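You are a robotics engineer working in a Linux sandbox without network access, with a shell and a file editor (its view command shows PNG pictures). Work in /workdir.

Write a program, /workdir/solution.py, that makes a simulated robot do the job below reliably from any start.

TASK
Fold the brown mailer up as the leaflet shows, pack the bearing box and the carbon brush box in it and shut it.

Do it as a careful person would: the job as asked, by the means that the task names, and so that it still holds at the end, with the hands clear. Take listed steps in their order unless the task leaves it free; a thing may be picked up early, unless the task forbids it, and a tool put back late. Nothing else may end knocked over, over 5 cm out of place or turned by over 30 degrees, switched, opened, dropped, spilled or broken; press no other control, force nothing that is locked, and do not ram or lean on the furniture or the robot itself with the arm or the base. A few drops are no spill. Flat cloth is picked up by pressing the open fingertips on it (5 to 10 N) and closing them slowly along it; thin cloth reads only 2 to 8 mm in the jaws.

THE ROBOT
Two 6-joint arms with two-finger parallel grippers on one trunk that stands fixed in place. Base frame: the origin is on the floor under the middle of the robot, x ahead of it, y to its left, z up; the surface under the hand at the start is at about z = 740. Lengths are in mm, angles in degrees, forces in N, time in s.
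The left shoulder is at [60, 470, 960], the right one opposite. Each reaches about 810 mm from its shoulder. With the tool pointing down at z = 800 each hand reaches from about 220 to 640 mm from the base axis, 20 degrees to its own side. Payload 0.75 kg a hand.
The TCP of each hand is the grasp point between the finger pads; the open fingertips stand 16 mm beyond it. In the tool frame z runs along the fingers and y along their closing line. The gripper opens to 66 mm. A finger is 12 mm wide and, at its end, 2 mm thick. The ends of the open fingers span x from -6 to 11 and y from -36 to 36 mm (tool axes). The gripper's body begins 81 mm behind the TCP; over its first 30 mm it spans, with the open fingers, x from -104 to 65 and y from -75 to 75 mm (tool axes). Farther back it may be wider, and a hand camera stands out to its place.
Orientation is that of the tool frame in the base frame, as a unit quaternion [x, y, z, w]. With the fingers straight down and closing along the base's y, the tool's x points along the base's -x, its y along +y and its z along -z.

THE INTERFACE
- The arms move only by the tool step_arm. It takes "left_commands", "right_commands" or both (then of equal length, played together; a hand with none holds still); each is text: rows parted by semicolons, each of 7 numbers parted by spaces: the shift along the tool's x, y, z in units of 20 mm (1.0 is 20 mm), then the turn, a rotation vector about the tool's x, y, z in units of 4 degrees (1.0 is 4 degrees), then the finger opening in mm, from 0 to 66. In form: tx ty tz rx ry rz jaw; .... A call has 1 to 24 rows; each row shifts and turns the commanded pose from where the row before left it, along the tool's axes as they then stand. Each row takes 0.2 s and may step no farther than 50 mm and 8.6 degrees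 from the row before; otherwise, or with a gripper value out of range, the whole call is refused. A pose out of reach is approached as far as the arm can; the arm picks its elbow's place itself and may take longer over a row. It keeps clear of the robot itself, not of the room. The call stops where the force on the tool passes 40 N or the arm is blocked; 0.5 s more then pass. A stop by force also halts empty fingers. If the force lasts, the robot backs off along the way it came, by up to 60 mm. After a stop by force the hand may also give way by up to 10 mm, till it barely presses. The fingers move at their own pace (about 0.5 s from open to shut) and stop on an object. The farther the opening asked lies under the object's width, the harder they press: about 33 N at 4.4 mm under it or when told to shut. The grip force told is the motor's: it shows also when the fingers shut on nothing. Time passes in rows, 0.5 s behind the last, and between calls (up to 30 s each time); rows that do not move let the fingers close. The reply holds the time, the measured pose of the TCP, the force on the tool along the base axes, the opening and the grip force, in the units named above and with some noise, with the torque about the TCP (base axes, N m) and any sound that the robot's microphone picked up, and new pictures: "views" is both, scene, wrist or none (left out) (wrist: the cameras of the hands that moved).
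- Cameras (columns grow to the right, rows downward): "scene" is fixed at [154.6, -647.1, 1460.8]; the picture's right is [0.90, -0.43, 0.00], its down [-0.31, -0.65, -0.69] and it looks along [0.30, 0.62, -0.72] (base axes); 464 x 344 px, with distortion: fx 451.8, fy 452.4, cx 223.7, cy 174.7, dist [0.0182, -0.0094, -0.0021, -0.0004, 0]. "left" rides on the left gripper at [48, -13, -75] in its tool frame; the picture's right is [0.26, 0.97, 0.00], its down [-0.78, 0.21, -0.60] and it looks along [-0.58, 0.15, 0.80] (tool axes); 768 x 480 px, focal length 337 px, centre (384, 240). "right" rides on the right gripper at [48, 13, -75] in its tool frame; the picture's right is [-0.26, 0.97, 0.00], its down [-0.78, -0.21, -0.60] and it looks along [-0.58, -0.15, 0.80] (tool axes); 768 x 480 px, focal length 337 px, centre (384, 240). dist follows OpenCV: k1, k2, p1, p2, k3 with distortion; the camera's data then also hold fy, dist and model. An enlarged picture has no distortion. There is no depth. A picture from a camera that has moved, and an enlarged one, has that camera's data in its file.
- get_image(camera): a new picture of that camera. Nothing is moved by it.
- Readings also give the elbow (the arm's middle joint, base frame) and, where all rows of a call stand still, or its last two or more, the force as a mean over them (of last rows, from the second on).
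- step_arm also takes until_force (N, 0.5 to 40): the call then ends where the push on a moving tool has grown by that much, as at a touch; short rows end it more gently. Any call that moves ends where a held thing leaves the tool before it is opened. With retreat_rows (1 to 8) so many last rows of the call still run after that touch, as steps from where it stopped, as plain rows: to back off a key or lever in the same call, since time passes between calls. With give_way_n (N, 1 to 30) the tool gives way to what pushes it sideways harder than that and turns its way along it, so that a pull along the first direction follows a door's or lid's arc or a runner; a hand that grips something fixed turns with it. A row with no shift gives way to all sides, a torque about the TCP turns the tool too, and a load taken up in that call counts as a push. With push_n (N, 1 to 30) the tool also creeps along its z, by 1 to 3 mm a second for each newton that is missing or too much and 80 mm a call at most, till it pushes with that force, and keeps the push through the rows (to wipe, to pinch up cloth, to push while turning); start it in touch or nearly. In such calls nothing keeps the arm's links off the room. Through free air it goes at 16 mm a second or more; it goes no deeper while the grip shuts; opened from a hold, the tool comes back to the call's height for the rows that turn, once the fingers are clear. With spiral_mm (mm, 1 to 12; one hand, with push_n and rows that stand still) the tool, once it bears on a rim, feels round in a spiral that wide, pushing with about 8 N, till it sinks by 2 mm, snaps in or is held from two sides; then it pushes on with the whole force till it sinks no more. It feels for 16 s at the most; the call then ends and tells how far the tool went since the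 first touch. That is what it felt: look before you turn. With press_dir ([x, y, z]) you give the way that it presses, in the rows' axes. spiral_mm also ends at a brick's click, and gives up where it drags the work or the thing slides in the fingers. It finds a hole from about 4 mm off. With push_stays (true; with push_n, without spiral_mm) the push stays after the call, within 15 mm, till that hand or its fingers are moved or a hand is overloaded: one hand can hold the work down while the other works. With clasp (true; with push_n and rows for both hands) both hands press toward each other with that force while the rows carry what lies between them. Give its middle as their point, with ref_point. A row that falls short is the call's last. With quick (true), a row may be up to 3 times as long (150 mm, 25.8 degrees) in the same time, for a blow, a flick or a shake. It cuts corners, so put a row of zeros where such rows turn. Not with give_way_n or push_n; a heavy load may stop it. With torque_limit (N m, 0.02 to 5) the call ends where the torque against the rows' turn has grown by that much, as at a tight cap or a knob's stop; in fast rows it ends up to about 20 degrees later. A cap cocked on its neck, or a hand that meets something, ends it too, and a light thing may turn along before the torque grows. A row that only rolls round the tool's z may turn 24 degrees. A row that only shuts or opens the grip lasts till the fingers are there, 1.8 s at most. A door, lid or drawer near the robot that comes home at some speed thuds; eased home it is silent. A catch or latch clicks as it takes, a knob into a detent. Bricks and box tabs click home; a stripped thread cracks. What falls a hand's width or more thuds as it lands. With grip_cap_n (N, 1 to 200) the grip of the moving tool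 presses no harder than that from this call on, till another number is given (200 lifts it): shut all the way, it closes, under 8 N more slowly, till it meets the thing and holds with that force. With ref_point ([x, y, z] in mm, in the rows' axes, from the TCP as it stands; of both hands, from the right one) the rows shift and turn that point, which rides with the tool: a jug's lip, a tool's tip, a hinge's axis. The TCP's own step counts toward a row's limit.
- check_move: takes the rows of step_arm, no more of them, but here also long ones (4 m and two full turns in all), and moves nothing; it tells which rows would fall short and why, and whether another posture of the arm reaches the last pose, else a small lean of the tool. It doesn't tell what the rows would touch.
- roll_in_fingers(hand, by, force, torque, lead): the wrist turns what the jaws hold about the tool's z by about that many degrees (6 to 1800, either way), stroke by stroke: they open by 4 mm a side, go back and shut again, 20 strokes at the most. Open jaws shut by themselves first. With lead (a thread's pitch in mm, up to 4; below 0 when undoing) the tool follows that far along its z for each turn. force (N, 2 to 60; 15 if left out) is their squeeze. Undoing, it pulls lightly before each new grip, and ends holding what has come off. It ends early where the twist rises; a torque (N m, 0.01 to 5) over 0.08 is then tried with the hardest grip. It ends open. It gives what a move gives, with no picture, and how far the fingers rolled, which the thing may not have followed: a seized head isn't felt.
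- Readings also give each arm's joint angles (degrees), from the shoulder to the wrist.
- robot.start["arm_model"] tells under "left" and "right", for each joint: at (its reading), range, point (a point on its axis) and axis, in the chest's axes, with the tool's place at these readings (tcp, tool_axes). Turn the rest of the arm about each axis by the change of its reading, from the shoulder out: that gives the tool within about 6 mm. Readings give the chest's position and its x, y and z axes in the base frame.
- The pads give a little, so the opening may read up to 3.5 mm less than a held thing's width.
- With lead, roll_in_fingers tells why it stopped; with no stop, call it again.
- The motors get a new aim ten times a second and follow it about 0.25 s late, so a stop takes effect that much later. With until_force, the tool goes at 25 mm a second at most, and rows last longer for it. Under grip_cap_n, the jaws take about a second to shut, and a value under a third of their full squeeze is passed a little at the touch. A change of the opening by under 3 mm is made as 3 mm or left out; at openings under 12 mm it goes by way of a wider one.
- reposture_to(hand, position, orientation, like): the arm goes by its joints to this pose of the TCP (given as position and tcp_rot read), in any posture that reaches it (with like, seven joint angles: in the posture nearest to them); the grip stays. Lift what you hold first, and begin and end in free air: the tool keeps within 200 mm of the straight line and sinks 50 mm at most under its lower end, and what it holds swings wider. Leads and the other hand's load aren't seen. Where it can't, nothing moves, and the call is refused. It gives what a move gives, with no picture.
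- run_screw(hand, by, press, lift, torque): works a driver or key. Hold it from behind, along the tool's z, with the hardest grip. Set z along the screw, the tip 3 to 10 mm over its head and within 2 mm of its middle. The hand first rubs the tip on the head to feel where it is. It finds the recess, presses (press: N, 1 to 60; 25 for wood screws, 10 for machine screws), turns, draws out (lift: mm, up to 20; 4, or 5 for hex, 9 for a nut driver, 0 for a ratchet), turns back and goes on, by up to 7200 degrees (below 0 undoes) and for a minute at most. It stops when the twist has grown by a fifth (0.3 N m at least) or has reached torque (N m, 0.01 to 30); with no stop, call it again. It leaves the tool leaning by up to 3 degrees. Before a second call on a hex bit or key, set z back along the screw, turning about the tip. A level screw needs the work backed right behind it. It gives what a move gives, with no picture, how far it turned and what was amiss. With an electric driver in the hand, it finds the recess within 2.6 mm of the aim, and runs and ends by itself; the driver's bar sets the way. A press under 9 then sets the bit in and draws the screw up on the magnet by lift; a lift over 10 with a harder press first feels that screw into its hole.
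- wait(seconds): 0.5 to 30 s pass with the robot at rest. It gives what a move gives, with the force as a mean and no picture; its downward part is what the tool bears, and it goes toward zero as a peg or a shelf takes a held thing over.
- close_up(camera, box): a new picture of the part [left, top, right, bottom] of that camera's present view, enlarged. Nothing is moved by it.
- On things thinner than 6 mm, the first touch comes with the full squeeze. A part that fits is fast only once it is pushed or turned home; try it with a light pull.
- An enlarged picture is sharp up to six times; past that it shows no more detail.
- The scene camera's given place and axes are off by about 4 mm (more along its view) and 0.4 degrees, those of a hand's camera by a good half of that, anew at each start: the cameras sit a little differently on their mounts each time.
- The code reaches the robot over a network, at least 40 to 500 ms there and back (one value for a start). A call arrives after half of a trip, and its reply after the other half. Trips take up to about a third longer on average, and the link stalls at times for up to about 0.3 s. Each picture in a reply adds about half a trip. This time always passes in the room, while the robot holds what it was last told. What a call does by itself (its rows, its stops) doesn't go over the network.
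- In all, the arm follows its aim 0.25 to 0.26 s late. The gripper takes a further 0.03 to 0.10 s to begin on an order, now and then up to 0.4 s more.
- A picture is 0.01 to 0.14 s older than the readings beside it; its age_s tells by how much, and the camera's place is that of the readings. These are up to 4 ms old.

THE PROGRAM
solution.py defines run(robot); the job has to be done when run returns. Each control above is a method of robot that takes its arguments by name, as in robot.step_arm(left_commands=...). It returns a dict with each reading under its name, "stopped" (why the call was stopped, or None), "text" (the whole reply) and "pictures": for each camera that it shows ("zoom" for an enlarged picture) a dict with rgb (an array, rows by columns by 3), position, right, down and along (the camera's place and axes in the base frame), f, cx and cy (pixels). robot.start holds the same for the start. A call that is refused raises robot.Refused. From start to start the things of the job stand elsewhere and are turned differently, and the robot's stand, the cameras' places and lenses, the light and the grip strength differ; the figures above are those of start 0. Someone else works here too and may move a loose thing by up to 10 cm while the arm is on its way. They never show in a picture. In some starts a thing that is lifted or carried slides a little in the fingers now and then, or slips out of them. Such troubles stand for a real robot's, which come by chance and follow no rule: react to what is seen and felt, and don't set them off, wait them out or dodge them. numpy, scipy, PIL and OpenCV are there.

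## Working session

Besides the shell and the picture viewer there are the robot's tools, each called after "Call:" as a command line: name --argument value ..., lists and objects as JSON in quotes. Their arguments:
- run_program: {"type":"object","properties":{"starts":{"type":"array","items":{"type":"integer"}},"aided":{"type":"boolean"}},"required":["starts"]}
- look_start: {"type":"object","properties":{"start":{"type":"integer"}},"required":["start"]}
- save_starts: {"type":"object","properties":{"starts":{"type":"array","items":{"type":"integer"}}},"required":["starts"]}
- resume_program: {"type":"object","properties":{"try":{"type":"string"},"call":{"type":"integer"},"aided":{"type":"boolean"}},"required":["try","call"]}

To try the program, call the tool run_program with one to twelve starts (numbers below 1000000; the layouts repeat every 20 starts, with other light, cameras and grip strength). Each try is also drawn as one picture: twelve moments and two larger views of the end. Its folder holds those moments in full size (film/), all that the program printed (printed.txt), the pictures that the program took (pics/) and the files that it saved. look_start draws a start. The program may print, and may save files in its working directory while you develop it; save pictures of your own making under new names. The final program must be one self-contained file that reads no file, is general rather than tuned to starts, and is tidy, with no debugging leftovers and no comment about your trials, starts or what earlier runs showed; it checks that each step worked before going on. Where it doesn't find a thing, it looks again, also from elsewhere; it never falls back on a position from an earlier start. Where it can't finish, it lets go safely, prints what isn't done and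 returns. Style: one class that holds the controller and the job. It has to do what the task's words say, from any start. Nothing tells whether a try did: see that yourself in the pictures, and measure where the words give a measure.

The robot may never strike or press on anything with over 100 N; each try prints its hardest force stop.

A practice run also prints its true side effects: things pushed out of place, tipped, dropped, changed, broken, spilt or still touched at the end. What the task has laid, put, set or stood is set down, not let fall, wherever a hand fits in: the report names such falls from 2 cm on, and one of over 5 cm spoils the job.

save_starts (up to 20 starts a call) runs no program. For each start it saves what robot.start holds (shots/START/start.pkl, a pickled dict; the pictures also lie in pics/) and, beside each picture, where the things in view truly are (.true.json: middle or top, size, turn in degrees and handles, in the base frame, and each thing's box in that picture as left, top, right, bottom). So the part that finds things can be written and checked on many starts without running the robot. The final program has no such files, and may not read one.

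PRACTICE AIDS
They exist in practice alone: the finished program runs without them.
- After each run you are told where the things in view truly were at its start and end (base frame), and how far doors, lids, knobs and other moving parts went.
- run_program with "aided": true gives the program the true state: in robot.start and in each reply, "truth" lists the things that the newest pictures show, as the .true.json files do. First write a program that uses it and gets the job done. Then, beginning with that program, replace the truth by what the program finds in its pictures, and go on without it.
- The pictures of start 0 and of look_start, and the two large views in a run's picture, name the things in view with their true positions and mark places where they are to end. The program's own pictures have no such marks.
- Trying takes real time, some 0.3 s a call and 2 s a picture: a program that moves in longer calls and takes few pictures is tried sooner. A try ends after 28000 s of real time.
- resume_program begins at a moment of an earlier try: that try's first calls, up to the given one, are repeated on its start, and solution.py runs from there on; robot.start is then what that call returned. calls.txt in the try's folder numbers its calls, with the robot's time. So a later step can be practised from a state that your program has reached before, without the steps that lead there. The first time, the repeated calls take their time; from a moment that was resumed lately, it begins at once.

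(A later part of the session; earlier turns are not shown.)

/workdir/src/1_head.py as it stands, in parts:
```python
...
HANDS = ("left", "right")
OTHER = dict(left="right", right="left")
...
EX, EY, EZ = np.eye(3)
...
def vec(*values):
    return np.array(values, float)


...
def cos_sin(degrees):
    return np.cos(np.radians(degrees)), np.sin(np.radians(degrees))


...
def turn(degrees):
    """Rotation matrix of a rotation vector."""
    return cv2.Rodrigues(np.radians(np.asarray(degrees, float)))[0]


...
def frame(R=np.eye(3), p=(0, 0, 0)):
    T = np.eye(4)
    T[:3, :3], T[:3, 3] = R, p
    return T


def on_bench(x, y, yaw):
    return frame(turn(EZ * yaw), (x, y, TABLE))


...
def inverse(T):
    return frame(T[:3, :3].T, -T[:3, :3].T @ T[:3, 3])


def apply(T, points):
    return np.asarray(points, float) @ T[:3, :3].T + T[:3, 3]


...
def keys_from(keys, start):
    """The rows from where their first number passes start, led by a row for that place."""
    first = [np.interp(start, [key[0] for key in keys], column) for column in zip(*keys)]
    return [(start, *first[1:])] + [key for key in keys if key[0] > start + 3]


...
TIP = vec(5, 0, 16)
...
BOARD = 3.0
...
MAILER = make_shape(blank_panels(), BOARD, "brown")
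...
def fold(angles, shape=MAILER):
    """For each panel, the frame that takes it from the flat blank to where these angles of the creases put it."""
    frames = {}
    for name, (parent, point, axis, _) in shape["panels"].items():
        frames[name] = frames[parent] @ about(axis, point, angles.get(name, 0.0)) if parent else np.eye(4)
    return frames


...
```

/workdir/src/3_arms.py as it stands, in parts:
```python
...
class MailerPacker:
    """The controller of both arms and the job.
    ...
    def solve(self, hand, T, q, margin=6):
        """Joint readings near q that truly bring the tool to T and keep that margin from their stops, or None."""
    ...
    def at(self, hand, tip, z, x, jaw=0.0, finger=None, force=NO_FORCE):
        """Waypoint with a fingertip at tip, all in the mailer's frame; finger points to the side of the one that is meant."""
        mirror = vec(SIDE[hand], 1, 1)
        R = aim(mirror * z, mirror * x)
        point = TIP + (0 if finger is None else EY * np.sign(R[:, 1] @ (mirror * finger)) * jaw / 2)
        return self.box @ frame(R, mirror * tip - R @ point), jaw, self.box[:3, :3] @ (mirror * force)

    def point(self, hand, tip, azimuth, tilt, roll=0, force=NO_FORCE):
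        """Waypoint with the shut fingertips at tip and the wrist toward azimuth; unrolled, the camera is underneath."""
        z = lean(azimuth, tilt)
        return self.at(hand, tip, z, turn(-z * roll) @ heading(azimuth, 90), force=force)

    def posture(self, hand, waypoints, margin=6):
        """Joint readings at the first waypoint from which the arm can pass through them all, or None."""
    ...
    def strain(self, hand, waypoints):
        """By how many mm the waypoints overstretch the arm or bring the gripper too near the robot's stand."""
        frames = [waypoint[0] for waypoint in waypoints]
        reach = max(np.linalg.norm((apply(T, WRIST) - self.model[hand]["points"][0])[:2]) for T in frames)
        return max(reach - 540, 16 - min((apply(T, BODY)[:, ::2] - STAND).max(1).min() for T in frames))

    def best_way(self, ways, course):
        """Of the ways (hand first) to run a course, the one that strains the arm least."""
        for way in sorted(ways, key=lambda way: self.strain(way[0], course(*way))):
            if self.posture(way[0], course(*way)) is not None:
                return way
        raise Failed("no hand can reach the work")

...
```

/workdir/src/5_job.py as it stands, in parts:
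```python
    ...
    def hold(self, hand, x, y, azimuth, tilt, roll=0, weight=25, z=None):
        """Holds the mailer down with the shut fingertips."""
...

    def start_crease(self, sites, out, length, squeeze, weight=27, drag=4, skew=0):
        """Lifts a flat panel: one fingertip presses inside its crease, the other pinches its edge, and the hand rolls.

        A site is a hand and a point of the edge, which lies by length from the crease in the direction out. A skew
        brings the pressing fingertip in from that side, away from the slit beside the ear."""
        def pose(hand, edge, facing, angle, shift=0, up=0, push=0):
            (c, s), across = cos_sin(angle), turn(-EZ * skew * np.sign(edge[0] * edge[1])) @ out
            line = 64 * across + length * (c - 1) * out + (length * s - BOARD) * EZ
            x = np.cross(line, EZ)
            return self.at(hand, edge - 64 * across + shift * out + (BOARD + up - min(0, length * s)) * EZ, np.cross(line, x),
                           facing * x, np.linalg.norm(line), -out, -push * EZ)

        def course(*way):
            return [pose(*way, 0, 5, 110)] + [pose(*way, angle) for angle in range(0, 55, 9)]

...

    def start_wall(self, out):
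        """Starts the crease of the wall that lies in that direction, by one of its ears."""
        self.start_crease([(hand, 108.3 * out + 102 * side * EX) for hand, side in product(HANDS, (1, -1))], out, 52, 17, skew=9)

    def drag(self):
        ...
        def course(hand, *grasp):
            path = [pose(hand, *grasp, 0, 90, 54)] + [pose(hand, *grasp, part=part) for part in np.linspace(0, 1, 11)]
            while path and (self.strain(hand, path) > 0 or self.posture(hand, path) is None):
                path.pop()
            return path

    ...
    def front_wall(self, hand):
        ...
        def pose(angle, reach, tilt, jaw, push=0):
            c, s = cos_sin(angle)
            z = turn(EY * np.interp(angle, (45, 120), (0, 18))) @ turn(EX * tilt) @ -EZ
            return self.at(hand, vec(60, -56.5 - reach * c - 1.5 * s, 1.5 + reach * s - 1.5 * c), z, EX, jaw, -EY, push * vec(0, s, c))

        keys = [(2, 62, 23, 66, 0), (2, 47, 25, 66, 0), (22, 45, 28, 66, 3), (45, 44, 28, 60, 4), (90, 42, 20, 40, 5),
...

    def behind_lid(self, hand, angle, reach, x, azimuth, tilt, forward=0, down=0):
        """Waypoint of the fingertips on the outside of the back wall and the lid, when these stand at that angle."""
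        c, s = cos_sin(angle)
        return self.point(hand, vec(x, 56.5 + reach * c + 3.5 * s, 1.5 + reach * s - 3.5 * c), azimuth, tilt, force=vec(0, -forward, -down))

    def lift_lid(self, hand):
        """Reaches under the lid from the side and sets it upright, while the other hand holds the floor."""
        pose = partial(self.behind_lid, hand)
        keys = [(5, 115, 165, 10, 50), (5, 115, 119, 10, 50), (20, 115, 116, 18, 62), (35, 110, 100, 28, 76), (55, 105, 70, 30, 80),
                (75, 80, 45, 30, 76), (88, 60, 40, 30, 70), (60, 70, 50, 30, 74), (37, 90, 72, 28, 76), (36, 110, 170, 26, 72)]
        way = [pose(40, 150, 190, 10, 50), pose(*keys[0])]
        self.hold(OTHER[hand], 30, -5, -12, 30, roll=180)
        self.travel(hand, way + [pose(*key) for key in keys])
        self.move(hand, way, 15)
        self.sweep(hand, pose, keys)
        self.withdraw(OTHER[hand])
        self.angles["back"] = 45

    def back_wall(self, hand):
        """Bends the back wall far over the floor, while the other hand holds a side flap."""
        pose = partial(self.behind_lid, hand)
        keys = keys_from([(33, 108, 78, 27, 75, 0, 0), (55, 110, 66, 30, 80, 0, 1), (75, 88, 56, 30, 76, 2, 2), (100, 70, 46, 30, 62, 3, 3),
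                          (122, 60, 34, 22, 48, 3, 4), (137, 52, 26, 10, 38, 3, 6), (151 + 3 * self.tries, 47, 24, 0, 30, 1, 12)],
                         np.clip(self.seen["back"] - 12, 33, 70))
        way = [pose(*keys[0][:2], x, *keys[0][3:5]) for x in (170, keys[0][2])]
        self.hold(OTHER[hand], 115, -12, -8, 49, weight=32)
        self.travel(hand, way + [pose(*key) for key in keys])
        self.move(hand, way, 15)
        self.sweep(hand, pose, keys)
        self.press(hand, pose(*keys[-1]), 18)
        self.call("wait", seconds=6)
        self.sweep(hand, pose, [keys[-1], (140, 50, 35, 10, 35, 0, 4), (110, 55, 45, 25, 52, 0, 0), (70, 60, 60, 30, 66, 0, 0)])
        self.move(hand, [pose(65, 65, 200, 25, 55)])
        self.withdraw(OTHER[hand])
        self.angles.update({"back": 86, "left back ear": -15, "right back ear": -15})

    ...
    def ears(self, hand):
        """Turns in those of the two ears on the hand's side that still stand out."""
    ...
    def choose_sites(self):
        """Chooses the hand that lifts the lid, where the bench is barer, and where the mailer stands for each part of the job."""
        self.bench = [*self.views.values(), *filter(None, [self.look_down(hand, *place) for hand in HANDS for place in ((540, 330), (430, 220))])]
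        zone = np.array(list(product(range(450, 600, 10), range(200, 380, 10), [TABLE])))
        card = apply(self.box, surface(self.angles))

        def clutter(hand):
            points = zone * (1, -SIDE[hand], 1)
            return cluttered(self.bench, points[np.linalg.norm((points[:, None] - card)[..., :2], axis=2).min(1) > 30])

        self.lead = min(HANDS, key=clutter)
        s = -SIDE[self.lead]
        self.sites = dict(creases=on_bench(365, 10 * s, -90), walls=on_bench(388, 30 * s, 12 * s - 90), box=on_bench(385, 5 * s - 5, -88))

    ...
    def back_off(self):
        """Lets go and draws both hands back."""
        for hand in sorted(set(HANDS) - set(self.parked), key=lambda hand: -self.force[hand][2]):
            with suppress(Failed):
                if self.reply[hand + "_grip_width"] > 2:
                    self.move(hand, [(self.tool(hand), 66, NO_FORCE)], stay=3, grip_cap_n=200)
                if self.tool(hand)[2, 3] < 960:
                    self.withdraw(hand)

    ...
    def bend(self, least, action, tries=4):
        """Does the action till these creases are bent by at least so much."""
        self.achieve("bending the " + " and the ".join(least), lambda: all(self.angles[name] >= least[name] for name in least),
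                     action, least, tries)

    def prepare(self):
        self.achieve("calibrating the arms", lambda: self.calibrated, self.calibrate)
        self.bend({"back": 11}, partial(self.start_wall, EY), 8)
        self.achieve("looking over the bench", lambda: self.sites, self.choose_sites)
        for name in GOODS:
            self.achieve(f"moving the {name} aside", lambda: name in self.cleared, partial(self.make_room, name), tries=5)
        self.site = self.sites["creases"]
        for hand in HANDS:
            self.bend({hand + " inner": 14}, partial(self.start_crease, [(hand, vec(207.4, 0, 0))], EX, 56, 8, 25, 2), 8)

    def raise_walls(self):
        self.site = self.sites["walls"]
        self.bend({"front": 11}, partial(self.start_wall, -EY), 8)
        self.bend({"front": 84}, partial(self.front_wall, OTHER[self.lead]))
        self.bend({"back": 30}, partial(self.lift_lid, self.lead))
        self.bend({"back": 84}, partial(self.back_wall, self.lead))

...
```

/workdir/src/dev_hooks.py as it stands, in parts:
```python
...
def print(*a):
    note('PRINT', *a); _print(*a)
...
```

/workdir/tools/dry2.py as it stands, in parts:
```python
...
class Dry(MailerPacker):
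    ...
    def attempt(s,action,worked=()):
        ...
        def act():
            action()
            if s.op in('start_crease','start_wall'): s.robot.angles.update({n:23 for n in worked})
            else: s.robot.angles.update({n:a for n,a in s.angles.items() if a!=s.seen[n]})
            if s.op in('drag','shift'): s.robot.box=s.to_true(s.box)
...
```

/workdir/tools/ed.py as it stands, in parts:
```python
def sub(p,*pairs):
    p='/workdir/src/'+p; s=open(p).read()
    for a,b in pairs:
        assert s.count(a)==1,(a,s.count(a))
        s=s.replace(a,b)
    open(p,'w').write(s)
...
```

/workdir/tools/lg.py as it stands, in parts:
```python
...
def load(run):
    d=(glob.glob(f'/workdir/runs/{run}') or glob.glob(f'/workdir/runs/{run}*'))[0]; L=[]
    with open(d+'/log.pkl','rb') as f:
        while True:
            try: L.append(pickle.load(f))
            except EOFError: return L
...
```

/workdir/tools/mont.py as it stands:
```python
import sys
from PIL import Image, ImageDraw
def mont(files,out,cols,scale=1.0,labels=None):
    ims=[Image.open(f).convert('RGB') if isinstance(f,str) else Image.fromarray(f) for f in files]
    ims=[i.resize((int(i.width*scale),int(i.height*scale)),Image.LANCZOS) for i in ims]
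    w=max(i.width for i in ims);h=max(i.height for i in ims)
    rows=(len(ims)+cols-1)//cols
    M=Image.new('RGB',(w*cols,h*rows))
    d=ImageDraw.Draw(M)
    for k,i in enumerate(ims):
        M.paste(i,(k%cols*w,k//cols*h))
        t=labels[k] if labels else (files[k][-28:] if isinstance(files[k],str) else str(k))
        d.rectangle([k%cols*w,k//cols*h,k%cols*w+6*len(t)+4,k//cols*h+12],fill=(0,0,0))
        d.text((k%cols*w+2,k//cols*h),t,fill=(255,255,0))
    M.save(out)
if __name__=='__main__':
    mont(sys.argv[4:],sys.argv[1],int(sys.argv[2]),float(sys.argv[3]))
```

```bash
cd /workdir; cat > tools/g2.py <<'E'
"""geometry checks on the src program"""
import sys,glob,pickle
exec(''.join(open(f).read() for f in sorted(glob.glob('/workdir/src/[0-9]_*.py'))))
np.set_printoptions(suppress=True,precision=1,linewidth=200)
def hexa(lo,hi,step):
    lo,hi=np.array(lo,float),np.array(hi,float); P=[]
    n=max(1,int(abs(hi[4]-lo[4])/step))
    for k in range(n+1):
        x0,x1,y0,y1,z=lo+(hi-lo)*k/n
        xs=np.linspace(x0,x1,int((x1-x0)/step)+2); ys=np.linspace(y0,y1,int((y1-y0)/step)+2)
        P+=[(x,y,z) for i,x in enumerate(xs) for j,y in enumerate(ys) if k in(0,n) or i in(0,len(xs)-1) or j in(0,len(ys)-1)]
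    return np.array(P)
SEC=[(-.5,10,0,1.7,16),(-4,12,.9,5.8,6),(-10,17,2.2,12,-10),(-18,23,4,21,-30),(-27,29,5,26,-50),(-27,29,5,30,-72)]
FT=hexa(SEC[0],SEC[2],3); FF=np.concatenate([hexa(a,b,5) for a,b in zip(SEC[2:],SEC[3:])])
def bx(x0,x1,y0,y1,z0,z1,step=7): return hexa((x0,x1,y0,y1,z0),(x0,x1,y0,y1,z1),step)
GB=dict(rail=bx(-30,30,-75,75,-72,-103),cam=bx(38,65,-28,28,-68,-98),d405=np.r_[bx(-118,-60,-21,21,-93,-140,10),bx(-60,-30,-15,15,-90,-125,10)],wrist=bx(-35,35,-38,38,-103,-215,12))
def parts(jaw):
    d=dict(GB); o=vec(0,jaw/2,0); d['tip']=np.r_[FT+o,(FT+o)*[1,-1,1]]; d['fing']=np.r_[FF+o,(FF+o)*[1,-1,1]]; return d
DF={}
for n,(_,_,_,c) in MAILER['panels'].items():
    I=np.ones((1400,1400),np.uint8); cv2.fillPoly(I,[np.round(c[:,:2]*2+700).astype(np.int32)],0); DF[n]=cv2.distanceTransform(I,cv2.DIST_L2,5)/2
def sh(n): return ''.join(w[0] for w in n.split()) if ' ' in n else n
def dist(W,n,G):
    q=apply(inverse(G),W); u=np.clip(np.round(q[:,:2]*2+700).astype(int),0,1399); return np.hypot(DF[n][u[:,1],u[:,0]],q[:,2]-1.5).min()-1.5
def clear(T,jaw,angles,names=None):
    F=fold(angles); out={}
    for k,P in parts(jaw).items():
        W=apply(T,P); out[k,'table']=W[:,2].min()
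        for n,G in F.items():
            if names is None or n in names: out[k,sh(n)]=dist(W,n,G)
    return out
def text(c,lim=8): return ' '.join(f'{a}-{b}:{v:.0f}' for (a,b),v in sorted(c.items(),key=lambda e:e[1]) if v<lim and not(a in('tip','fing') and b in('table','floor') and v>1))
def offline(x,y,yaw):
    s=MailerPacker(type('R',(),dict(start=pickle.load(open('/workdir/shots/17/start.pkl','rb'))))); s.box=on_bench(x,y,yaw); return s
def joints_along(s,hand,path,margin=0):
    q=s.posture(hand,path,margin); out=[]
    for w in path:
        q=None if q is None else s.solve(hand,w[0],q,-30); out.append(q)
    return out
def f(v,n=0): return 'None' if v is None else '('+','.join(f'{x:.{n}f}' for x in v)+')'
E
cat > /tmp/a.py <<'E'
exec(open('/workdir/tools/g2.py').read())
s=offline(388,-30,-102); h='right'
print(s.model[h]['range'].T)
keys=[(33, 108, 78, 27, 75, 0, 0), (55, 110, 66, 30, 80, 0, 1), (75, 88, 56, 30, 76, 2, 2), (100, 70, 46, 30, 62, 3, 3),(122, 60, 34, 22, 48, 3, 4), (137, 52, 26, 10, 38, 3, 6), (151, 47, 24, 0, 30, 1, 12)]
rows=[r for a,b in zip(keys,keys[1:]) for r in np.linspace(a,b,3)[:-1]]+[keys[-1]]
path=[s.behind_lid(h,*r) for r in rows]
for r,w,q in zip(rows,path,joints_along(s,h,path)):
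    print(f(r[:5]),f(q),round(s.strain(h,[w])),' | '.join(text(clear(inverse(s.box)@w[0],0,{'back':r[0]-lag,'front':86},['right wing','lid','tuck','right back ear','right front ear']),12) for lag in (0,8)))
E
python3 /tmp/a.py
```

```text
[[-175. -104.    2. -175. -105. -175.]
 [ 175.   70.  178.  175.  126.  175.]]
(33,108,78,27,75) (15,63,66,78,81,-128) -12 tip-rw:-1 fing-rw:-1 tip-lid:-1 fing-lid:9 | tip-rw:-1 fing-rw:-1 tip-lid:3
(44,109,72,28,78) (15,61,68,79,83,-128) -14 tip-lid:-1 tip-rw:-1 fing-rw:-1 fing-lid:4 | fing-rw:-1 tip-rw:-1 tip-lid:-1 fing-lid:6
(55,110,66,30,80) (17,59,70,81,85,-129) -19 tip-lid:-1 fing-rw:-1 tip-rw:-1 fing-lid:3 | fing-rw:-1 tip-lid:-1 tip-rw:-1 fing-lid:-1
(65,99,61,30,78) (18,56,76,81,82,-131) -34 tip-lid:-1 fing-rw:-1 tip-rw:-1 fing-lid:1 | fing-rw:-1 tip-lid:-1 tip-rw:-1 fing-lid:-1 rail-rw:8
(75,88,56,30,76) (20,53,81,81,79,-133) -47 fing-rw:-1 tip-lid:-1 fing-lid:-1 tip-rw:-1 rail-rw:8 | tip-lid:-1 fing-lid:-1 fing-rw:-1 tip-rw:-1 rail-rw:3
(88,79,51,30,69) (23,49,86,78,72,-132) -59 tip-lid:-1 fing-rw:-0 fing-lid:-0 rail-rw:3 tip-rw:5 | tip-lid:-1 fing-lid:-1 fing-rw:-1 rail-rw:-1 tip-rw:0
(100,70,46,30,62) (26,46,89,74,65,-129) -67 rail-rw:0 tip-lid:0 fing-lid:4 fing-rw:6 tip-rw:8 | tip-lid:-1 fing-rw:-1 rail-rw:-1 fing-lid:-1 tip-rw:4
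(111,65,40,26,55) (29,42,93,72,56,-125) -80 rail-rw:-1 tip-lid:0 fing-lid:5 fing-rw:7 tip-rw:12 | fing-lid:-1 tip-lid:-1 fing-rw:-1 rail-rw:-1 tip-rw:10
(122,60,34,22,48) (33,39,96,69,47,-117) -86 rail-rw:-1 tip-lid:-0 fing-lid:6 fing-rw:9 | tip-lid:-1 fing-lid:-1 rail-rw:-1 fing-rw:-1 rail-lid:8
(130,56,30,16,43) (37,38,98,66,39,-109) -93 rail-rw:-1 tip-lid:-0 fing-lid:6 rail-lid:10 fing-rw:10 rail-tuck:12 | tip-lid:-1 fing-lid:-1 rail-rw:-1 rail-lid:-1 fing-rw:0 rail-tuck:7 cam-rw:10
(137,52,26,10,38) (40,37,98,60,32,-97) -93 rail-rw:-0 tip-lid:1 fing-lid:7 | fing-lid:-1 tip-lid:-1 rail-rw:-1 rail-lid:-1 rail-tuck:-1 fing-rw:3 cam-rw:9
(144,50,25,5,34) (42,37,98,51,28,-83) -92 tip-lid:2 fing-lid:8 rail-rw:9 | tip-lid:-1 fing-lid:-1 rail-lid:-1 rail-rw:-1 rail-tuck:7 cam-rw:9 fing-rw:9
(151,47,24,0,30) (44,37,97,39,26,-66) -88 tip-lid:3 fing-lid:11 | tip-lid:-1 rail-rw:1 fing-lid:1 rail-lid:4
```

```bash
cd /workdir; cat > /tmp/a.py <<'E'
exec(open('/workdir/tools/g2.py').read())
h='right'; S=[offline(*p) for p in ((396,-25,-99),(384,-34,-106))]; s=offline(388,-30,-102)
BP=np.concatenate([v[::2] for v in GB.values()]); FP=parts(0)['fing'][::3]
def pose(s,a,r,x,az,tilt,roll):
    c,sn=cos_sin(a); return s.point(h,vec(x,56.5+r*c+3.5*sn,1.5+r*sn-3.5*c),az,tilt,roll)
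def score(a,r,x,az,tilt,roll,show=False):
    w=pose(s,a,r,x,az,tilt,roll); T=inverse(s.box)@w[0]; tip=apply(T,TIP); F=fold({'back':a,'front':86}); body=fing=99
    for d in ((0,0,0),(-8,0,-5)):
        G=frame(turn(d),tip-turn(d)@tip); W=apply(inverse(G)@T,BP); V=apply(inverse(G)@T,FP)
        for n in ('right wing','lid','tuck'):
            body=min(body,dist(W,n,F[n])); q=apply(inverse(F[n]),V); u=np.clip(np.round(q[:,:2]*2+700).astype(int),0,1399); ins=DF[n][u[:,1],u[:,0]]<1
            if ins.any(): fing=min(fing,-q[ins,2].max())
    low=apply(T,BP)[:,2].min(); far=(apply(w[0],BP)@vec(1,0,-.73)+.73*740).max()
    st=-99; sho=0; q5=99; Q=None
    for t in S:
        w2=pose(t,a,r,x,az,tilt,roll); st=max(st,t.strain(h,[w2])); q=t.posture(h,[w2],0)
        if q is None: return -99
        sho=max(sho,q[1]); q5=min(q5,abs(q[4])); Q=q
    sc=min(body,25)+2*min(fing,2)-max(0,st+5)-3*max(0,sho-62)-max(0,25-low)-max(0,far-600)-max(0,25-q5)-max(0,abs(Q[5])-160)-max(0,Q[4]-110)
    if show: print(f((a,r,x,az,tilt,roll)),f'sc {sc:.0f} body {body:.0f} fing {fing:.0f} low {low:.0f} far {far:.0f} strain {st:.0f} sho {sho:.0f}',f(Q))
    return sc
if __name__=='__main__':
  for a,r,x in ((33,108,78),(33,108,100),(55,110,70),(55,110,90),(75,88,56),(75,88,75),(100,70,46),(122,60,34),(122,60,50),(137,52,26),(137,52,45),(151,47,24),(151,47,45)):
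    best=None
    for p in ((30,75 if a<90 else 50,0),(45,70 if a<90 else 45,-50),(45,70 if a<90 else 45,50)):
        p=np.array(p,float); v=score(a,r,x,*p)
        for st in (12,6,3):
            go=True
            while go:
                go=False
                for d in np.r_[np.diag([1,1,2]),-np.diag([1,1,2])]:
                    u=score(a,r,x,*(p+st*d))
                    if u>v+.01: v,p,go=u,p+st*d,True
        if best is None or v>best[0]: best=v,p
    score(a,r,x,*best[1],True)
E
time python3 /tmp/a.py
```

```text
(33,108,78,18,75,12) sc -38 body 27 fing -28 low 18 far 547 strain -17 sho 61 (14,53,87,90,71,-151)
(33,108,100,21,75,0) sc -11 body 45 fing -16 low 21 far 555 strain -15 sho 62 (11,54,87,85,74,-139)
(55,110,70,21,88,-38) sc 9 body 26 fing -7 low 28 far 537 strain -23 sho 63 (15,55,88,97,82,-106)
(55,110,90,27,82,-50) sc 16 body 41 fing -4 low 33 far 541 strain -11 sho 62 (13,54,85,86,83,-89)
(75,88,56,30,85,-20) sc 18 body 14 fing 3 low 27 far 517 strain -22 sho 62 (19,55,86,91,83,-121)
(75,88,75,33,82,-26) sc 29 body 28 fing 4 low 32 far 514 strain -20 sho 61 (17,53,87,85,84,-114)
(100,70,46,42,74,24) sc 29 body 26 fing 8 low 33 far 489 strain -9 sho 61 (23,54,82,77,80,-159)
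(122,60,34,42,62,0) sc 29 body 25 fing 14 low 41 far 461 strain -17 sho 56 (28,49,85,70,69,-130)
(122,60,50,42,62,0) sc 29 body 32 fing 14 low 41 far 458 strain -27 sho 54 (27,48,88,70,70,-133)
(137,52,26,42,50,0) sc 29 body 35 fing 19 low 48 far 448 strain -18 sho 53 (32,47,85,61,60,-122)
(137,52,45,42,50,0) sc 29 body 39 fing 19 low 48 far 444 strain -30 sho 51 (31,45,89,61,60,-125)
(151,47,24,30,50,0) sc 29 body 28 fing 19 low 35 far 445 strain -50 sho 49 (34,44,95,72,49,-125)
(151,47,45,30,50,0) sc 29 body 37 fing 19 low 35 far 440 strain -64 sho 47 (32,42,99,73,49,-128)
real	0m5.356s
user	0m5.420s
sys	0m0.120s
```

```bash
cd /workdir; cat > /tmp/b.py <<'E'
__name__='x'; exec(open('/tmp/a.py').read())
def show(keys,n=2):
    for r in [r for a,b in zip(keys,keys[1:]) for r in np.linspace(a,b,n+1)[:-1]]+[keys[-1]]: score(*r,True)
    print()
show([(33,108,92,20,73,0),(55,110,74,24,82,-35),(75,88,58,30,82,-25),(100,70,46,38,70,0),(122,60,34,38,58,0),(137,52,26,32,48,0),(151,47,24,22,40,0)])
show([(151,47,24,22,40,0),(140,50,35,28,45,0),(110,55,45,34,58,0),(70,60,60,32,70,0),(65,65,200,25,55,0)],1)
show([(5,115,165,10,50,0),(5,115,119,10,50,0),(20,115,116,18,62,0),(35,110,100,28,76,0),(55,105,70,30,80,0),(75,80,45,30,76,0),(88,60,40,30,70,0),(60,70,50,30,74,0),(37,90,72,28,76,0),(36,110,170,26,72,0)],1)
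show([(20,115,116,18,62,0),(35,112,100,24,76,0),(55,110,74,24,82,-35),(75,88,55,30,82,-25),(88,70,45,36,76,-10),(60,85,60,28,80,-25),(37,100,85,22,76,0),(36,110,170,22,72,0)],1)
E
python3 /tmp/b.py
```

```text
(33,108,92,20,73,0) sc -26 body 39 fing -25 low 25 far 553 strain -15 sho 61 (13,53,87,85,72,-138)
(44,109,83,22,78,-18) sc -28 body 33 fing -27 low 29 far 547 strain -14 sho 61 (14,53,87,87,76,-121)
(55,110,74,24,82,-35) sc 5 body 28 fing -10 low 37 far 533 strain -15 sho 61 (15,53,87,90,79,-104)
(65,99,66,27,82,-30) sc 12 body 19 fing -4 low 36 far 521 strain -20 sho 60 (17,53,88,89,80,-110)
(75,88,58,30,82,-25) sc 17 body 13 fing 2 low 32 far 513 strain -22 sho 61 (19,53,87,89,81,-115)
(88,79,52,34,76,-12) sc 14 body 10 fing 5 low 38 far 494 strain -23 sho 58 (21,51,88,83,77,-125)
(100,70,46,38,70,0) sc 18 body 14 fing 8 low 43 far 475 strain -20 sho 57 (24,50,87,77,74,-135)
(111,65,40,38,64,0) sc 16 body 12 fing 12 low 46 far 461 strain -26 sho 54 (27,47,89,74,69,-132)
(122,60,34,38,58,0) sc 22 body 18 fing 13 low 48 far 450 strain -29 sho 52 (29,46,89,70,63,-128)
(130,56,30,35,53,0) sc 23 body 19 fing 14 low 50 far 443 strain -37 sho 50 (31,44,92,69,57,-125)
(137,52,26,32,48,0) sc 24 body 20 fing 14 low 51 far 438 strain -43 sho 48 (34,42,93,66,51,-120)
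(144,50,25,27,44,0) sc 25 body 21 fing 15 low 52 far 431 strain -53 sho 46 (36,41,96,66,44,-115)
(151,47,24,22,40,0) sc 29 body 25 fing 16 low 53 far 425 strain -60 sho 44 (38,39,97,63,38,-108)

(151,47,24,22,40,0) sc 29 body 25 fing 16 low 53 far 425 strain -60 sho 44 (38,39,97,63,38,-108)
(140,50,35,28,45,0) sc 25 body 21 fing 14 low 53 far 431 strain -57 sho 45 (35,40,97,66,45,-118)
(110,55,45,34,58,0) sc 9 body 5 fing 8 low 48 far 457 strain -37 sho 51 (27,45,92,73,61,-130)
(70,60,60,32,70,0) sc -26 body 2 fing -14 low 29 far 506 strain -21 sho 59 (20,51,87,80,72,-136)
(65,65,200,25,55,0) sc 29 body 94 fing 99 low 58 far 454 strain -98 sho 41 (7,34,112,67,62,-141)

(5,115,165,10,50,0) sc 20 body 99 fing 99 low 16 far 557 strain -47 sho 52 (9,45,99,73,50,-132)
(5,115,119,10,50,0) sc -37 body 73 fing -27 low 16 far 566 strain -28 sho 55 (14,47,93,74,48,-126)
(20,115,116,18,62,0) sc -16 body 64 fing -20 low 24 far 564 strain -14 sho 58 (11,50,89,77,64,-133)
(35,110,100,28,76,0) sc -31 body 46 fing -14 low 24 far 565 strain 8 sho 67 (11,57,79,80,81,-135)
(55,105,70,30,80,0) sc -20 body 23 fing -15 low 41 far 535 strain 2 sho 64 (15,55,81,84,82,-135)
(75,80,45,30,76,0) sc -11 body 1 fing -6 low 40 far 501 strain -19 sho 59 (21,52,87,86,75,-137)
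(88,60,40,30,70,0) sc -1 body 0 fing -1 low 34 far 486 strain -31 sho 56 (24,50,90,84,69,-137)
(60,70,50,30,74,0) sc -41 body -1 fing -20 low 26 far 523 strain -10 sho 62 (20,54,84,83,74,-136)
(37,90,72,28,76,0) sc -83 body 12 fing -31 low 15 far 559 strain 4 sho 67 (15,58,79,83,78,-136)
(36,110,170,26,72,0) sc 29 body 99 fing 99 low 32 far 538 strain -24 sho 58 (4,50,91,74,80,-141)

(20,115,116,18,62,0) sc -16 body 64 fing -20 low 24 far 564 strain -14 sho 58 (11,50,89,77,64,-133)
(35,112,100,24,76,0) sc -11 body 47 fing -15 low 25 far 559 strain -4 sho 64 (11,55,84,83,77,-137)
(55,110,74,24,82,-35) sc 5 body 28 fing -10 low 37 far 533 strain -15 sho 61 (15,53,87,90,79,-104)
(75,88,55,30,82,-25) sc 15 body 11 fing 2 low 32 far 514 strain -21 sho 61 (19,53,87,89,80,-115)
(88,70,45,36,76,-10) sc 12 body 8 fing 6 low 30 far 503 strain -13 sho 61 (22,54,84,82,78,-127)
(60,85,60,28,80,-25) sc -19 body 7 fing -11 low 23 far 534 strain -13 sho 63 (18,55,85,88,79,-114)
(37,100,85,22,76,0) sc -31 body 30 fing -26 low 21 far 550 strain -15 sho 62 (13,54,87,87,74,-139)
(36,110,170,22,72,0) sc 29 body 99 fing 99 low 32 far 533 strain -37 sho 56 (4,48,95,77,77,-142)
```

```bash
cd /workdir; cat > /tmp/c.py <<'E'
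exec(open('/workdir/tools/g2.py').read())
for args in ((30,-5,-12,30,180),(30,-25,-13,20,194),(30,-18,-13,26,190),(45,-18,-13,28,188),(45,-15,-13,30,185),(20,-18,-13,30,190)):
  for p in ((388,-30,-102),(398,-36,-106),(398,-36,-98)):
    s=offline(*p); x,y,az,t,r=args; w=s.point('left',vec(x,y,3+5*cos_sin(t)[1]),az,t,r)
    print(args,p,round(s.strain('left',[w])),f(s.posture('left',[w])),text(clear(inverse(s.box)@w[0],0,{'back':92,'front':90,'left front ear':-20,'left inner':20}),14))
E
python3 /tmp/c.py
```

```text
(30, -5, -12, 30, 180) (388, -30, -102) -48 (47,46,84,39,33,107) rail-lw:-1 rail-lid:-0 tip-floor:-0 rail-front:8 fing-front:9 rail-lfe:9 fing-lfe:9 rail-lbe:11
(30, -5, -12, 30, 180) (398, -36, -106) -30 (46,49,78,37,38,105) rail-lw:-1 rail-lid:-0 tip-floor:-0 rail-front:8 fing-front:9 rail-lfe:9 fing-lfe:9 rail-lbe:11
(30, -5, -12, 30, 180) (398, -36, -98) -43 (48,47,83,37,31,113) rail-lw:-1 rail-lid:-0 tip-floor:-0 rail-front:8 fing-front:9 rail-lfe:9 fing-lfe:9 rail-lbe:11
(30, -25, -13, 20, 194) (388, -30, -102) -40 (51,46,81,20,38,114) tip-floor:-0 fing-front:-0 fing-lfe:6 rail-lw:8 rail-lid:8
(30, -25, -13, 20, 194) (398, -36, -106) -25 (50,48,76,20,42,110) tip-floor:-0 fing-front:-0 fing-lfe:6 rail-lw:8 rail-lid:8
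(30, -25, -13, 20, 194) (398, -36, -98) -33 (52,47,79,18,39,120) tip-floor:-0 fing-front:-0 fing-lfe:6 rail-lw:8 rail-lid:8
(30, -18, -13, 26, 190) (388, -30, -102) -50 (49,45,85,31,33,107) tip-floor:-0 fing-front:1 fing-lfe:3 rail-lid:3 rail-lw:5 rail-front:11 rail-lfe:12
(30, -18, -13, 26, 190) (398, -36, -106) -33 (48,48,79,30,38,103) tip-floor:-0 fing-front:1 fing-lfe:3 rail-lid:3 rail-lw:5 rail-front:11 rail-lfe:12
(30, -18, -13, 26, 190) (398, -36, -98) -44 (50,46,83,28,32,113) tip-floor:-0 fing-front:1 fing-lfe:3 rail-lid:3 rail-lw:5 rail-front:11 rail-lfe:12
(45, -18, -13, 28, 188) (388, -30, -102) -64 (47,44,89,37,31,101) tip-floor:-0 fing-front:2 rail-lid:3 fing-lfe:3 rail-lw:4 rail-lfe:10
(45, -18, -13, 28, 188) (398, -36, -106) -46 (46,46,83,36,36,98) tip-floor:-0 fing-front:2 rail-lid:3 fing-lfe:3 rail-lw:4 rail-lfe:10
(45, -18, -13, 28, 188) (398, -36, -98) -59 (48,44,88,35,30,107) tip-floor:-0 fing-front:2 rail-lid:3 fing-lfe:3 rail-lw:4 rail-lfe:10
(45, -15, -13, 30, 185) (388, -30, -102) -66 (47,44,90,42,30,99) tip-floor:-0 rail-lid:-0 rail-lw:0 fing-front:4 fing-lfe:4 rail-lfe:9
(45, -15, -13, 30, 185) (398, -36, -106) -48 (45,46,84,40,35,97) tip-floor:-0 rail-lid:-0 rail-lw:0 fing-front:4 fing-lfe:4 rail-lfe:9
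(45, -15, -13, 30, 185) (398, -36, -98) -61 (47,44,88,40,29,105) tip-floor:-0 rail-lid:-0 rail-lw:0 fing-front:4 fing-lfe:4 rail-lfe:9
(20, -18, -13, 30, 190) (388, -30, -102) -53 (49,45,86,39,31,99) tip-floor:-0 fing-front:-0 rail-front:4 rail-lid:4 fing-lfe:5 rail-lw:6 rail-lfe:7
(20, -18, -13, 30, 190) (398, -36, -106) -37 (48,48,81,38,35,97) tip-floor:-0 fing-front:-0 rail-front:4 rail-lid:4 fing-lfe:5 rail-lw:6 rail-lfe:7
(20, -18, -13, 30, 190) (398, -36, -98) -47 (50,46,84,36,29,106) tip-floor:-0 fing-front:-0 rail-front:4 rail-lid:4 fing-lfe:5 rail-lw:6 rail-lfe:7
```

```bash
cd /workdir; cat tools/ed.py; cat > /tmp/e.py <<'E'
exec(open('/workdir/tools/ed.py').read())
sub('5_job.py',
('''weight=27, drag=4, skew=0):''','''weight=27, drag=4):'''),
('''in the direction out. A skew
        brings the pressing fingertip in from that side, away from the slit beside the ear."""''','''in the direction out."""'''),
('''            (c, s), across = cos_sin(angle), turn(-EZ * skew * np.sign(edge[0] * edge[1])) @ out
            line = 64 * across + length * (c - 1) * out + (length * s - BOARD) * EZ
            x = np.cross(line, EZ)
            return self.at(hand, edge - 64 * across + shift * out + (BOARD + up - min(0, length * s)) * EZ, np.cross(line, x),
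''','''            c, s = cos_sin(angle)
            line, x = (64 + length * (c - 1)) * out + (length * s - BOARD) * EZ, np.cross(out, EZ)
            return self.at(hand, edge + (shift - 64) * out + (BOARD + up - min(0, length * s)) * EZ, np.cross(line, x),
'''),
('''    def start_wall(self, out):
        """Starts the crease of the wall that lies in that direction, by one of its ears."""
        self.start_crease([(hand, 108.3 * out + 102 * side * EX) for hand, side in product(HANDS, (1, -1))], out, 52, 17, skew=9)
''','''    def start_back(self):
        """Starts the crease of the back wall by one of its ears."""
        self.start_crease([(hand, vec(x, 108.3, 0)) for hand, x in product(HANDS, (102, -102))], EY, 52, 17)

    def start_front(self):
        self.start_crease([(hand, vec(x, -111.4, 0)) for hand, x in product(HANDS, (60, -60))], -EY, 55, 14)

    def start_side(self, hand):
        self.start_crease([(hand, vec(207.4, 0, 0))], EX, 56, 8, 25, 2)
'''),
('''        self.bend({"back": 11}, partial(self.start_wall, EY), 8)
''','''        with suppress(Failed):
            self.bend({"back": 11}, self.start_back)
'''),
('''        self.site = self.sites["creases"]
''','''        self.site = self.sites["creases"]
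        self.bend({"back": 11}, self.start_back, 8)
'''),
('partial(self.start_crease, [(hand, vec(207.4, 0, 0))], EX, 56, 8, 25, 2), 8)','partial(self.start_side, hand), 8)'),
('partial(self.start_wall, -EY)','self.start_front'),
('creases=on_bench(365,','creases=on_bench(358,'),
('azimuth, tilt, forward=0, down=0):','azimuth, tilt, roll=0, forward=0, down=0):'),
('''1.5 + reach * s - 3.5 * c), azimuth, tilt, force=vec(0, -forward, -down))''','''1.5 + reach * s - 3.5 * c), azimuth, tilt, roll,
                          vec(0, -forward, -down))'''),
('''        keys = [(5, 115, 165, 10, 50), (5, 115, 119, 10, 50), (20, 115, 116, 18, 62), (35, 110, 100, 28, 76), (55, 105, 70, 30, 80),
                (75, 80, 45, 30, 76), (88, 60, 40, 30, 70), (60, 70, 50, 30, 74), (37, 90, 72, 28, 76), (36, 110, 170, 26, 72)]
''','''        keys = [(5, 115, 165, 10, 50, 0), (5, 115, 119, 10, 50, 0), (20, 115, 116, 18, 62, 0), (35, 112, 100, 23, 75, 0),
                (55, 110, 74, 24, 82, -35), (75, 88, 55, 30, 82, -25), (88, 70, 45, 35, 76, -10), (60, 85, 62, 27, 80, -25),
                (37, 100, 88, 22, 75, 0), (36, 110, 170, 22, 72, 0)]
'''),
('self.hold(OTHER[hand], 30, -5, -12, 30, roll=180)','self.hold(OTHER[hand], 30, -17, -15, 28, roll=190)'),
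('''        keys = keys_from([(33, 108, 78, 27, 75, 0, 0), (55, 110, 66, 30, 80, 0, 1), (75, 88, 56, 30, 76, 2, 2), (100, 70, 46, 30, 62, 3, 3),
                          (122, 60, 34, 22, 48, 3, 4), (137, 52, 26, 10, 38, 3, 6), (151 + 3 * self.tries, 47, 24, 0, 30, 1, 12)],
                         np.clip(self.seen["back"] - 12, 33, 70))
        way = [pose(*keys[0][:2], x, *keys[0][3:5]) for x in (170, keys[0][2])]
''','''        keys = keys_from([(33, 108, 92, 20, 73, 0, 0, 0), (55, 110, 74, 24, 82, -35, 0, 1), (75, 88, 58, 30, 82, -25, 2, 2),
                          (100, 70, 46, 38, 70, 0, 3, 3), (122, 60, 34, 38, 58, 0, 3, 4), (137, 52, 26, 32, 48, 0, 3, 6),
                          (151 + 3 * self.tries, 47, 24, 20, 38, 0, 1, 12)], np.clip(self.seen["back"] - 12, 33, 70))
        way = [pose(*keys[0][:2], x, *keys[0][3:6]) for x in (170, keys[0][2])]
'''),
('''[keys[-1], (140, 50, 35, 10, 35, 0, 4), (110, 55, 45, 25, 52, 0, 0), (70, 60, 60, 30, 66, 0, 0)]''','''[keys[-1], (140, 50, 35, 28, 45, 0, 0, 4), (110, 55, 45, 36, 60, 0, 0, 0), (70, 60, 60, 32, 70, 0, 0, 0)]'''),
)
sub('3_arms.py',
('''        for way in sorted(ways, key=lambda way: self.strain(way[0], course(*way))):
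            if self.posture(way[0], course(*way)) is not None:
''','''        for margin, way in product((6, 2.5), sorted(ways, key=lambda way: self.strain(way[0], course(*way)))):
            if self.posture(way[0], course(*way), margin) is not None:
'''))
E
python3 /tmp/e.py; sed -i "s/if s.op in('start_crease','start_wall')/if s.op.startswith('start_')/" tools/dry2.py; grep -n "start_wall\|start_crease" tools/*.py | cut -c1-150
grep -v errors runs/084_start30/dev.txt | cut -c1-140 | sed 's/ off([^)]*)//' | paste -sd' ' | sed 's/ \[/\n[/g; s/   */ /g' | cut -c1-230 | grep -A6 tuck | head -8;  python3 tools/lg.py 084_start30 962 992 | cut -c1-150
```

```text
def sub(p,*pairs):
    p='/workdir/src/'+p; s=open(p).read()
    for a,b in pairs:
        assert s.count(a)==1,(a,s.count(a))
        s=s.replace(a,b)
    open(p,'w').write(s)
def block(p,start,end,new):
    """replaces from start up to (not including) end"""
    p='/workdir/src/'+p; s=open(p).read(); assert s.count(start)==1,(start,s.count(start)); i=s.index(start); j=s.index(end,i+1) if end else len(s)
    open(p,'w').write(s[:i]+new+s[j:])
tools/creases.py:1:"""creases.py RUN [names]: one line for each start_crease"""
tools/slips.py:1:"""slips.py RUN [names]: slip of the top tip per 4 degree step of each start_crease"""
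tools/strain.py:12:OPS=dict(lcrease=(lambda c:c.start_crease([('left',vec(207.4,0,0))],EX,56,8,25,2),A0),rcrease=(lambda c:c.start_crease([('right',ve
tools/strain.py:13: fcrease=(lambda c:c.start_crease(list(product(HANDS,[vec(60,-111.4,0)])),-EY,55),A0),front=(lambda c:c.front_wall(),A1),lift=(lamb
[864] tuck T try0 878 stopped in row 8 (right hand): the held thing left the tool; the commanded pose is now the measured one 881 stopped in row 11 (right hand): the held thing left the tool; the commanded pose is now the measured
[900] wing right rw try0 look 931 t1369 (381,-8,-87) L0/? lt97/92 rw91/88
[931] wing left lw try0 look 962 t1423 (381,-9,-87) lt97/92 lw93/88
[962] shut L T try0 look 996 t1485 (405,-11,-84) L53/? T53/53 lt97/91 lw93/88
[996] shift try1 PRINT Trouble: the mailer has been moved look 1009 t1501 (433,11,-74) lt97/91 lw92/88
[1009] shift try1 PRINT Trouble: the mailer has been moved look 1022 t1518 (431,11,-73) lt97/91 lw92/88
[1022] shift try1 PRINT Trouble: the mailer has been moved look 1035 t1534 (431,11,-73) lt97/91 lw92/88
--
963 1427 repo l(-139,-0,160) e(0.6,-0.3,1.1) F(-2,-3,0) p(0,0,0) j66/64.0 g0  
964 1429 step l(-138,-1,160) e(1.9,-0.5,1.3) F(-2,-3,1) p(0,0,0) j0/0.0 g24  
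965 1430 step l(-90,1,73) e(0.4,0.7,2.1) F(-3,-2,1) p(0,0,0) j0/0.0 g24  
968 1433 step l(-88,2,63) e(2.3,1.7,3.8) F(-1,-1,2) p(0,0,0) j0/0.0 g25  
969 1434 step l(-91,-1,58) e(-0.9,-1.3,-0.9) F(3,2,15) p(0,0,-14) j0/0.0 g25  
970 1437 repo r(4,88,219) e(-1.2,-1.8,-0.8) F(4,-5,-2) p(0,0,0) j66/65.8 g0  
971 1438 step r(3,89,219) e(-1.6,-1.2,-0.8) F(5,-6,-1) p(0,0,0) j34/33.8 g0  
972 1440 step r(4,89,151) e(-1.0,-0.8,0.7) F(-2,1,2) p(0,0,0) j34/33.8 g0  
973 1443 step r(5,34,144) e(-0.0,-2.4,-1.2) F(-5,7,-1) p(-0,-2,0) j34/33.2 g0  
974 1445 step r(6,0,124) e(1.0,1.2,0.2) F(0,3,3) p(-0,-1,-1) j34/33.5 g0  
975 1447 step r(5,-39,115) e(-0.0,-1.0,-1.1) F(-5,4,1) p(0,0,-2) j34/33.8 g0  
976 1449 step r(4,-37,108) e(-0.9,-3.6,1.7) F(-2,-2,4) p(0,2,-2) j34/34.2 g2  
977 1450 step r(8,-20,104) e(3.1,5.9,2.3) F(-5,1,0) p(0,5,-2) j29/29.0 g0  
978 1452 step r(9,-26,90) e(3.8,6.5,2.0) F(-1,-0,4) p(0,5,-2) j29/29.2 g1  
979 1453 step r(8,-29,77) e(3.4,7.0,0.5) F(-2,1,2) p(0,5,-3) j29/29.2 g1  
980 1455 step r(8,-51,66) e(2.9,-0.6,-4.6) F(3,-1,2) p(0,0,-4) j52/52.2 g1  
981 1457 step r(7,-56,63) e(1.7,-1.2,-2.8) F(6,-3,3) p(0,0,-5) j56/55.0 g0  
982 1459 step r(5,-55,62) e(0.1,-0.3,5.0) F(8,-6,14) p(0,0,-7) j56/54.5 g0  
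983 1465 wait  
984 1467 step r(5,-55,74) e(0.5,0.4,2.1) F(-1,1,-1) p(0,0,0) j56/55.0 g0  
985 1469 step r(5,-58,146) e(-0.4,-1.8,-1.2) F(1,0,-2) p(0,0,0) j56/55.0 g0  
986 1471 step l(-88,0,72) e(1.8,0.3,1.0) F(-0,-1,-2) p(0,0,0) j0/0.0 g24  
987 1472 step l(-139,1,161) e(0.5,1.2,2.2) F(2,2,-1) p(0,0,0) j0/0.0 g25  
988 1476 repo l(-229,-25,268) e(-0.1,0.8,1.6) F(2,3,-0) p(0,0,0) j0/0.0 g25  
989 1478 step l(-230,-26,267) e(-0.6,-0.5,0.5) F(1,2,-1) p(0,0,0) j66/66.0 g0  
990 1479 repo r(3,-59,216) e(-1.7,-2.2,-0.2) F(0,-1,-2) p(0,0,0) j56/55.0 g0  
991 1481 repo r(224,-49,267) e(-1.1,0.3,1.3) F(-0,4,-1) p(0,0,0) j56/55.0 g0  
992 1483 step r(225,-49,268) e(-0.5,0.6,1.5) F(-1,2,-0) p(0,0,0) j66/66.0 g0  
```

```bash
cd /workdir; ls runs/084_start30/my | grep -E '^(09[6-9])' | grep jpg | tr '\n' ' '; python3 tools/mont.py view/m.png 2 1 runs/084_start30/my/0960_left.jpg runs/084_start30/my/0962_right.jpg runs/084_start30/my/0994_left.jpg runs/084_start30/my/0996_right.jpg; for r in 084_start31 084_start38 084_start39 075_start32 075_start35 070_start2; do n=$(grep -m1 '] shut' runs/$r/dev.txt | tr -dc '0-9 ' | awk '{print $1}'); echo $r; grep -B1 -A2 -m1 '] shut' runs/$r/dev.txt | grep look | cut -c1-110 ; grep -E 'look.* T[0-9]+/' runs/$r/dev.txt | head -1 | cut -c1-100;  python3 tools/lg.py $r $((n+11)) $((n+20)) | cut -c1-100 | grep -v repo | awk '{printf "%s %s %s|", $5,$6,$8}'; echo; done
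```

```text
0960_left.jpg 0962_right.jpg 0967_right.jpg 0994_left.jpg 0996_right.jpg 084_start31
  look 986 t1554 (378,-15,-90) off(0.4,0.5,-0.5) lt98/83 li88/96 lw81/88 ri90/86 rw93/89
  look 1021 t1620 (377,-12,-90) off(-0.2,0.8,-0.4) L84/? T89/? lt98/83 li88/96 lw81/89 ri90/86 rw93/89
  look 925 t1442 (379,-15,-90) off(0.6,0.3,-0.3) T63/64 lt98/82 li88/97 ri90/86
e(0.0,-2.1,2.9) F(0,0,3) j34/33.9|e(1.1,-1.0,-0.0) F(-3,6,-2) j34/33.5|e(2.4,1.4,1.2) F(4,-0,2) j34/33.5|e(1.3,0.4,0.2) F(-5,5,-0) j34/33.9|e(1.8,0.4,1.3) F(-2,1,1) j34/34.3|e(1.4,1.5,4.9) F(-0,-4,3) j29/29.6|e(0.8,2.8,3.2) F(-2,-3,4) j29/29.6|e(1.1,2.7,3.3) F(-5,-2,4) j29/30.4|e(1.8,2.9,1.8) F(3,1,1) j52/52.3|e(2.2,-1.5,-0.8) F(3,-1,3) j56/55.4|
084_start38
  look 1166 t2065 (376,2,-86) off(-0.3,1.0,0.7) lw90/89 rt95/91 rw85/90
  look 1201 t2136 (374,2,-86) off(1.4,0.8,0.4) L82/? T90/? rt95/91 rw85/90
  look 1106 t1942 (377,0,-86) off(1.1,1.8,0.7) T64/65 rt95/91
e(-1.1,-1.7,1.2) F(1,1,3) j34/33.7|e(2.0,0.0,-2.8) F(-3,7,-2) j34/33.3|e(2.2,-1.3,-2.8) F(3,-1,0) j34/33.3|e(1.0,-0.8,-2.3) F(-4,3,2) j34/33.8|e(1.2,0.2,-1.0) F(-4,1,2) j34/34.2|e(1.0,3.6,2.8) F(-4,-1,2) j29/29.2|e(0.9,3.3,4.2) F(-1,-2,5) j29/29.9|e(0.9,2.6,2.2) F(-3,-3,5) j29/30.3|e(3.1,3.0,-1.2) F(3,-0,2) j52/52.4|e(2.6,1.4,-1.7) F(3,-2,2) j56/55.4|
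084_start39
  look 838 t1370 (377,4,-86) off(1.7,-0.2,-0.1) lt95/89 lw86/88 rt96/88
  look 873 t1435 (374,6,-86) off(1.3,-0.1,-0.1) L84/? T90/? lt95/90 rt96/88
  look 777 t1254 (377,4,-86) off(2.0,-0.3,0.0) T65/66 lt95/89 rt96/88
e(-2.5,-1.3,0.7) F(-1,1,1) j34/34.0|e(1.4,2.3,-0.8) F(-4,7,-1) j34/33.5|e(1.6,1.5,1.0) F(-1,3,1) j34/33.5|e(0.1,-0.1,-0.9) F(-4,5,1) j34/34.0|e(0.4,0.4,1.5) F(-3,1,2) j34/34.3|e(0.3,2.6,5.1) F(-4,-2,4) j29/29.4|e(-0.1,4.0,3.5) F(-1,-3,5) j29/29.9|e(-0.1,3.6,3.1) F(-1,-3,5) j29/30.2|e(3.5,1.8,-2.0) F(3,-1,3) j52/52.6|e(3.3,0.8,-2.5) F(3,-2,3) j56/55.8|
075_start32
  look 999 t1522 (378,0,-88) off(-1.1,0.6,0.1) lt97/88 lw93/89 rw82/89
  look 1033 t1582 (375,3,-87) off(-1.9,-0.9,0.5) L83/? T91/? lt97/89
  look 939 t1417 (379,-1,-87) off(-0.3,0.2,0.1) T63/65 lt97/89
e(0.3,1.0,-0.0) F(-4,7,-1) j34/33.7|e(0.9,1.7,-0.0) F(2,1,1) j34/33.7|e(-0.6,1.1,1.5) F(-5,4,1) j34/34.0|e(0.3,1.6,3.2) F(-3,1,2) j34/34.3|e(-0.2,4.0,5.9) F(-3,-2,4) j29/29.0|e(-0.1,3.4,2.6) F(-1,-3,4) j29/29.0|e(-0.1,3.1,3.1) F(-1,-3,4) j29/29.7|e(1.5,3.8,0.7) F(5,0,2) j52/52.5|e(1.8,1.6,-2.2) F(4,-0,2) j56/55.4|e(1.8,0.7,-1.8) F(3,-2,3) j56/55.4|
075_start35
  look 861 t1439 (377,-9,-88) off(-0.3,-0.1,0.1) lt95/90 lw89/87
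  look 800 t1324 (378,-9,-88) off(-0.3,1.0,0.2) T64/66 lt95/90
e(-0.3,-0.0,2.1) F(4,-4,-1) j34/33.8|e(-1.0,-1.2,2.9) F(-1,1,2) j34/33.8|e(0.7,0.4,-0.3) F(-4,6,-1) j34/33.4|e(2.2,2.0,0.9) F(4,-1,1) j34/33.4|e(1.3,0.2,-0.5) F(-4,3,1) j34/33.8|e(1.2,1.1,1.7) F(-2,0,2) j34/34.5|e(0.5,5.1,5.2) F(-3,-1,2) j29/30.4|e(1.4,12.7,18.0) F(-0,1,0) j29/22.3|e(-2.2,-1.4,-0.2) F(6,2,14) j0/0.0|e(1.5,3.6,0.9) F(-3,-1,4) j29/30.1|
070_start2
  look 870 t1302 (386,-10,-87) off(-0.5,-0.5,0.2) lt98/86 li88/93 lw92/90 rt98/90
  look 903 t1362 (384,-7,-87) off(-0.2,-1.0,0.3) L84/? T90/? lt98/86 li88/93 rt98/90
  look 811 t1199 (387,-9,-87) off(0.0,-1.3,0.3) T66/68 lt98/86 li88/93 rt98/90 rw-1/-5
e(1.2,0.9,-0.7) F(-0,2,1) j34/33.7|e(1.4,-0.5,-1.6) F(-5,4,0) j34/34.0|e(1.5,0.2,-0.3) F(-2,1,2) j34/34.0|e(1.8,3.9,4.1) F(-4,-0,-0) j29/29.0|e(1.8,4.1,3.3) F(-2,-2,5) j29/29.4|e(2.0,3.3,2.1) F(-3,-3,3) j29/29.7|e(2.8,2.5,-2.0) F(4,-1,3) j52/52.8|e(2.5,0.4,-2.9) F(6,-2,3) j56/55.8|e(2.4,-0.6,-1.8) F(5,-2,4) j56/55.8|  |
```

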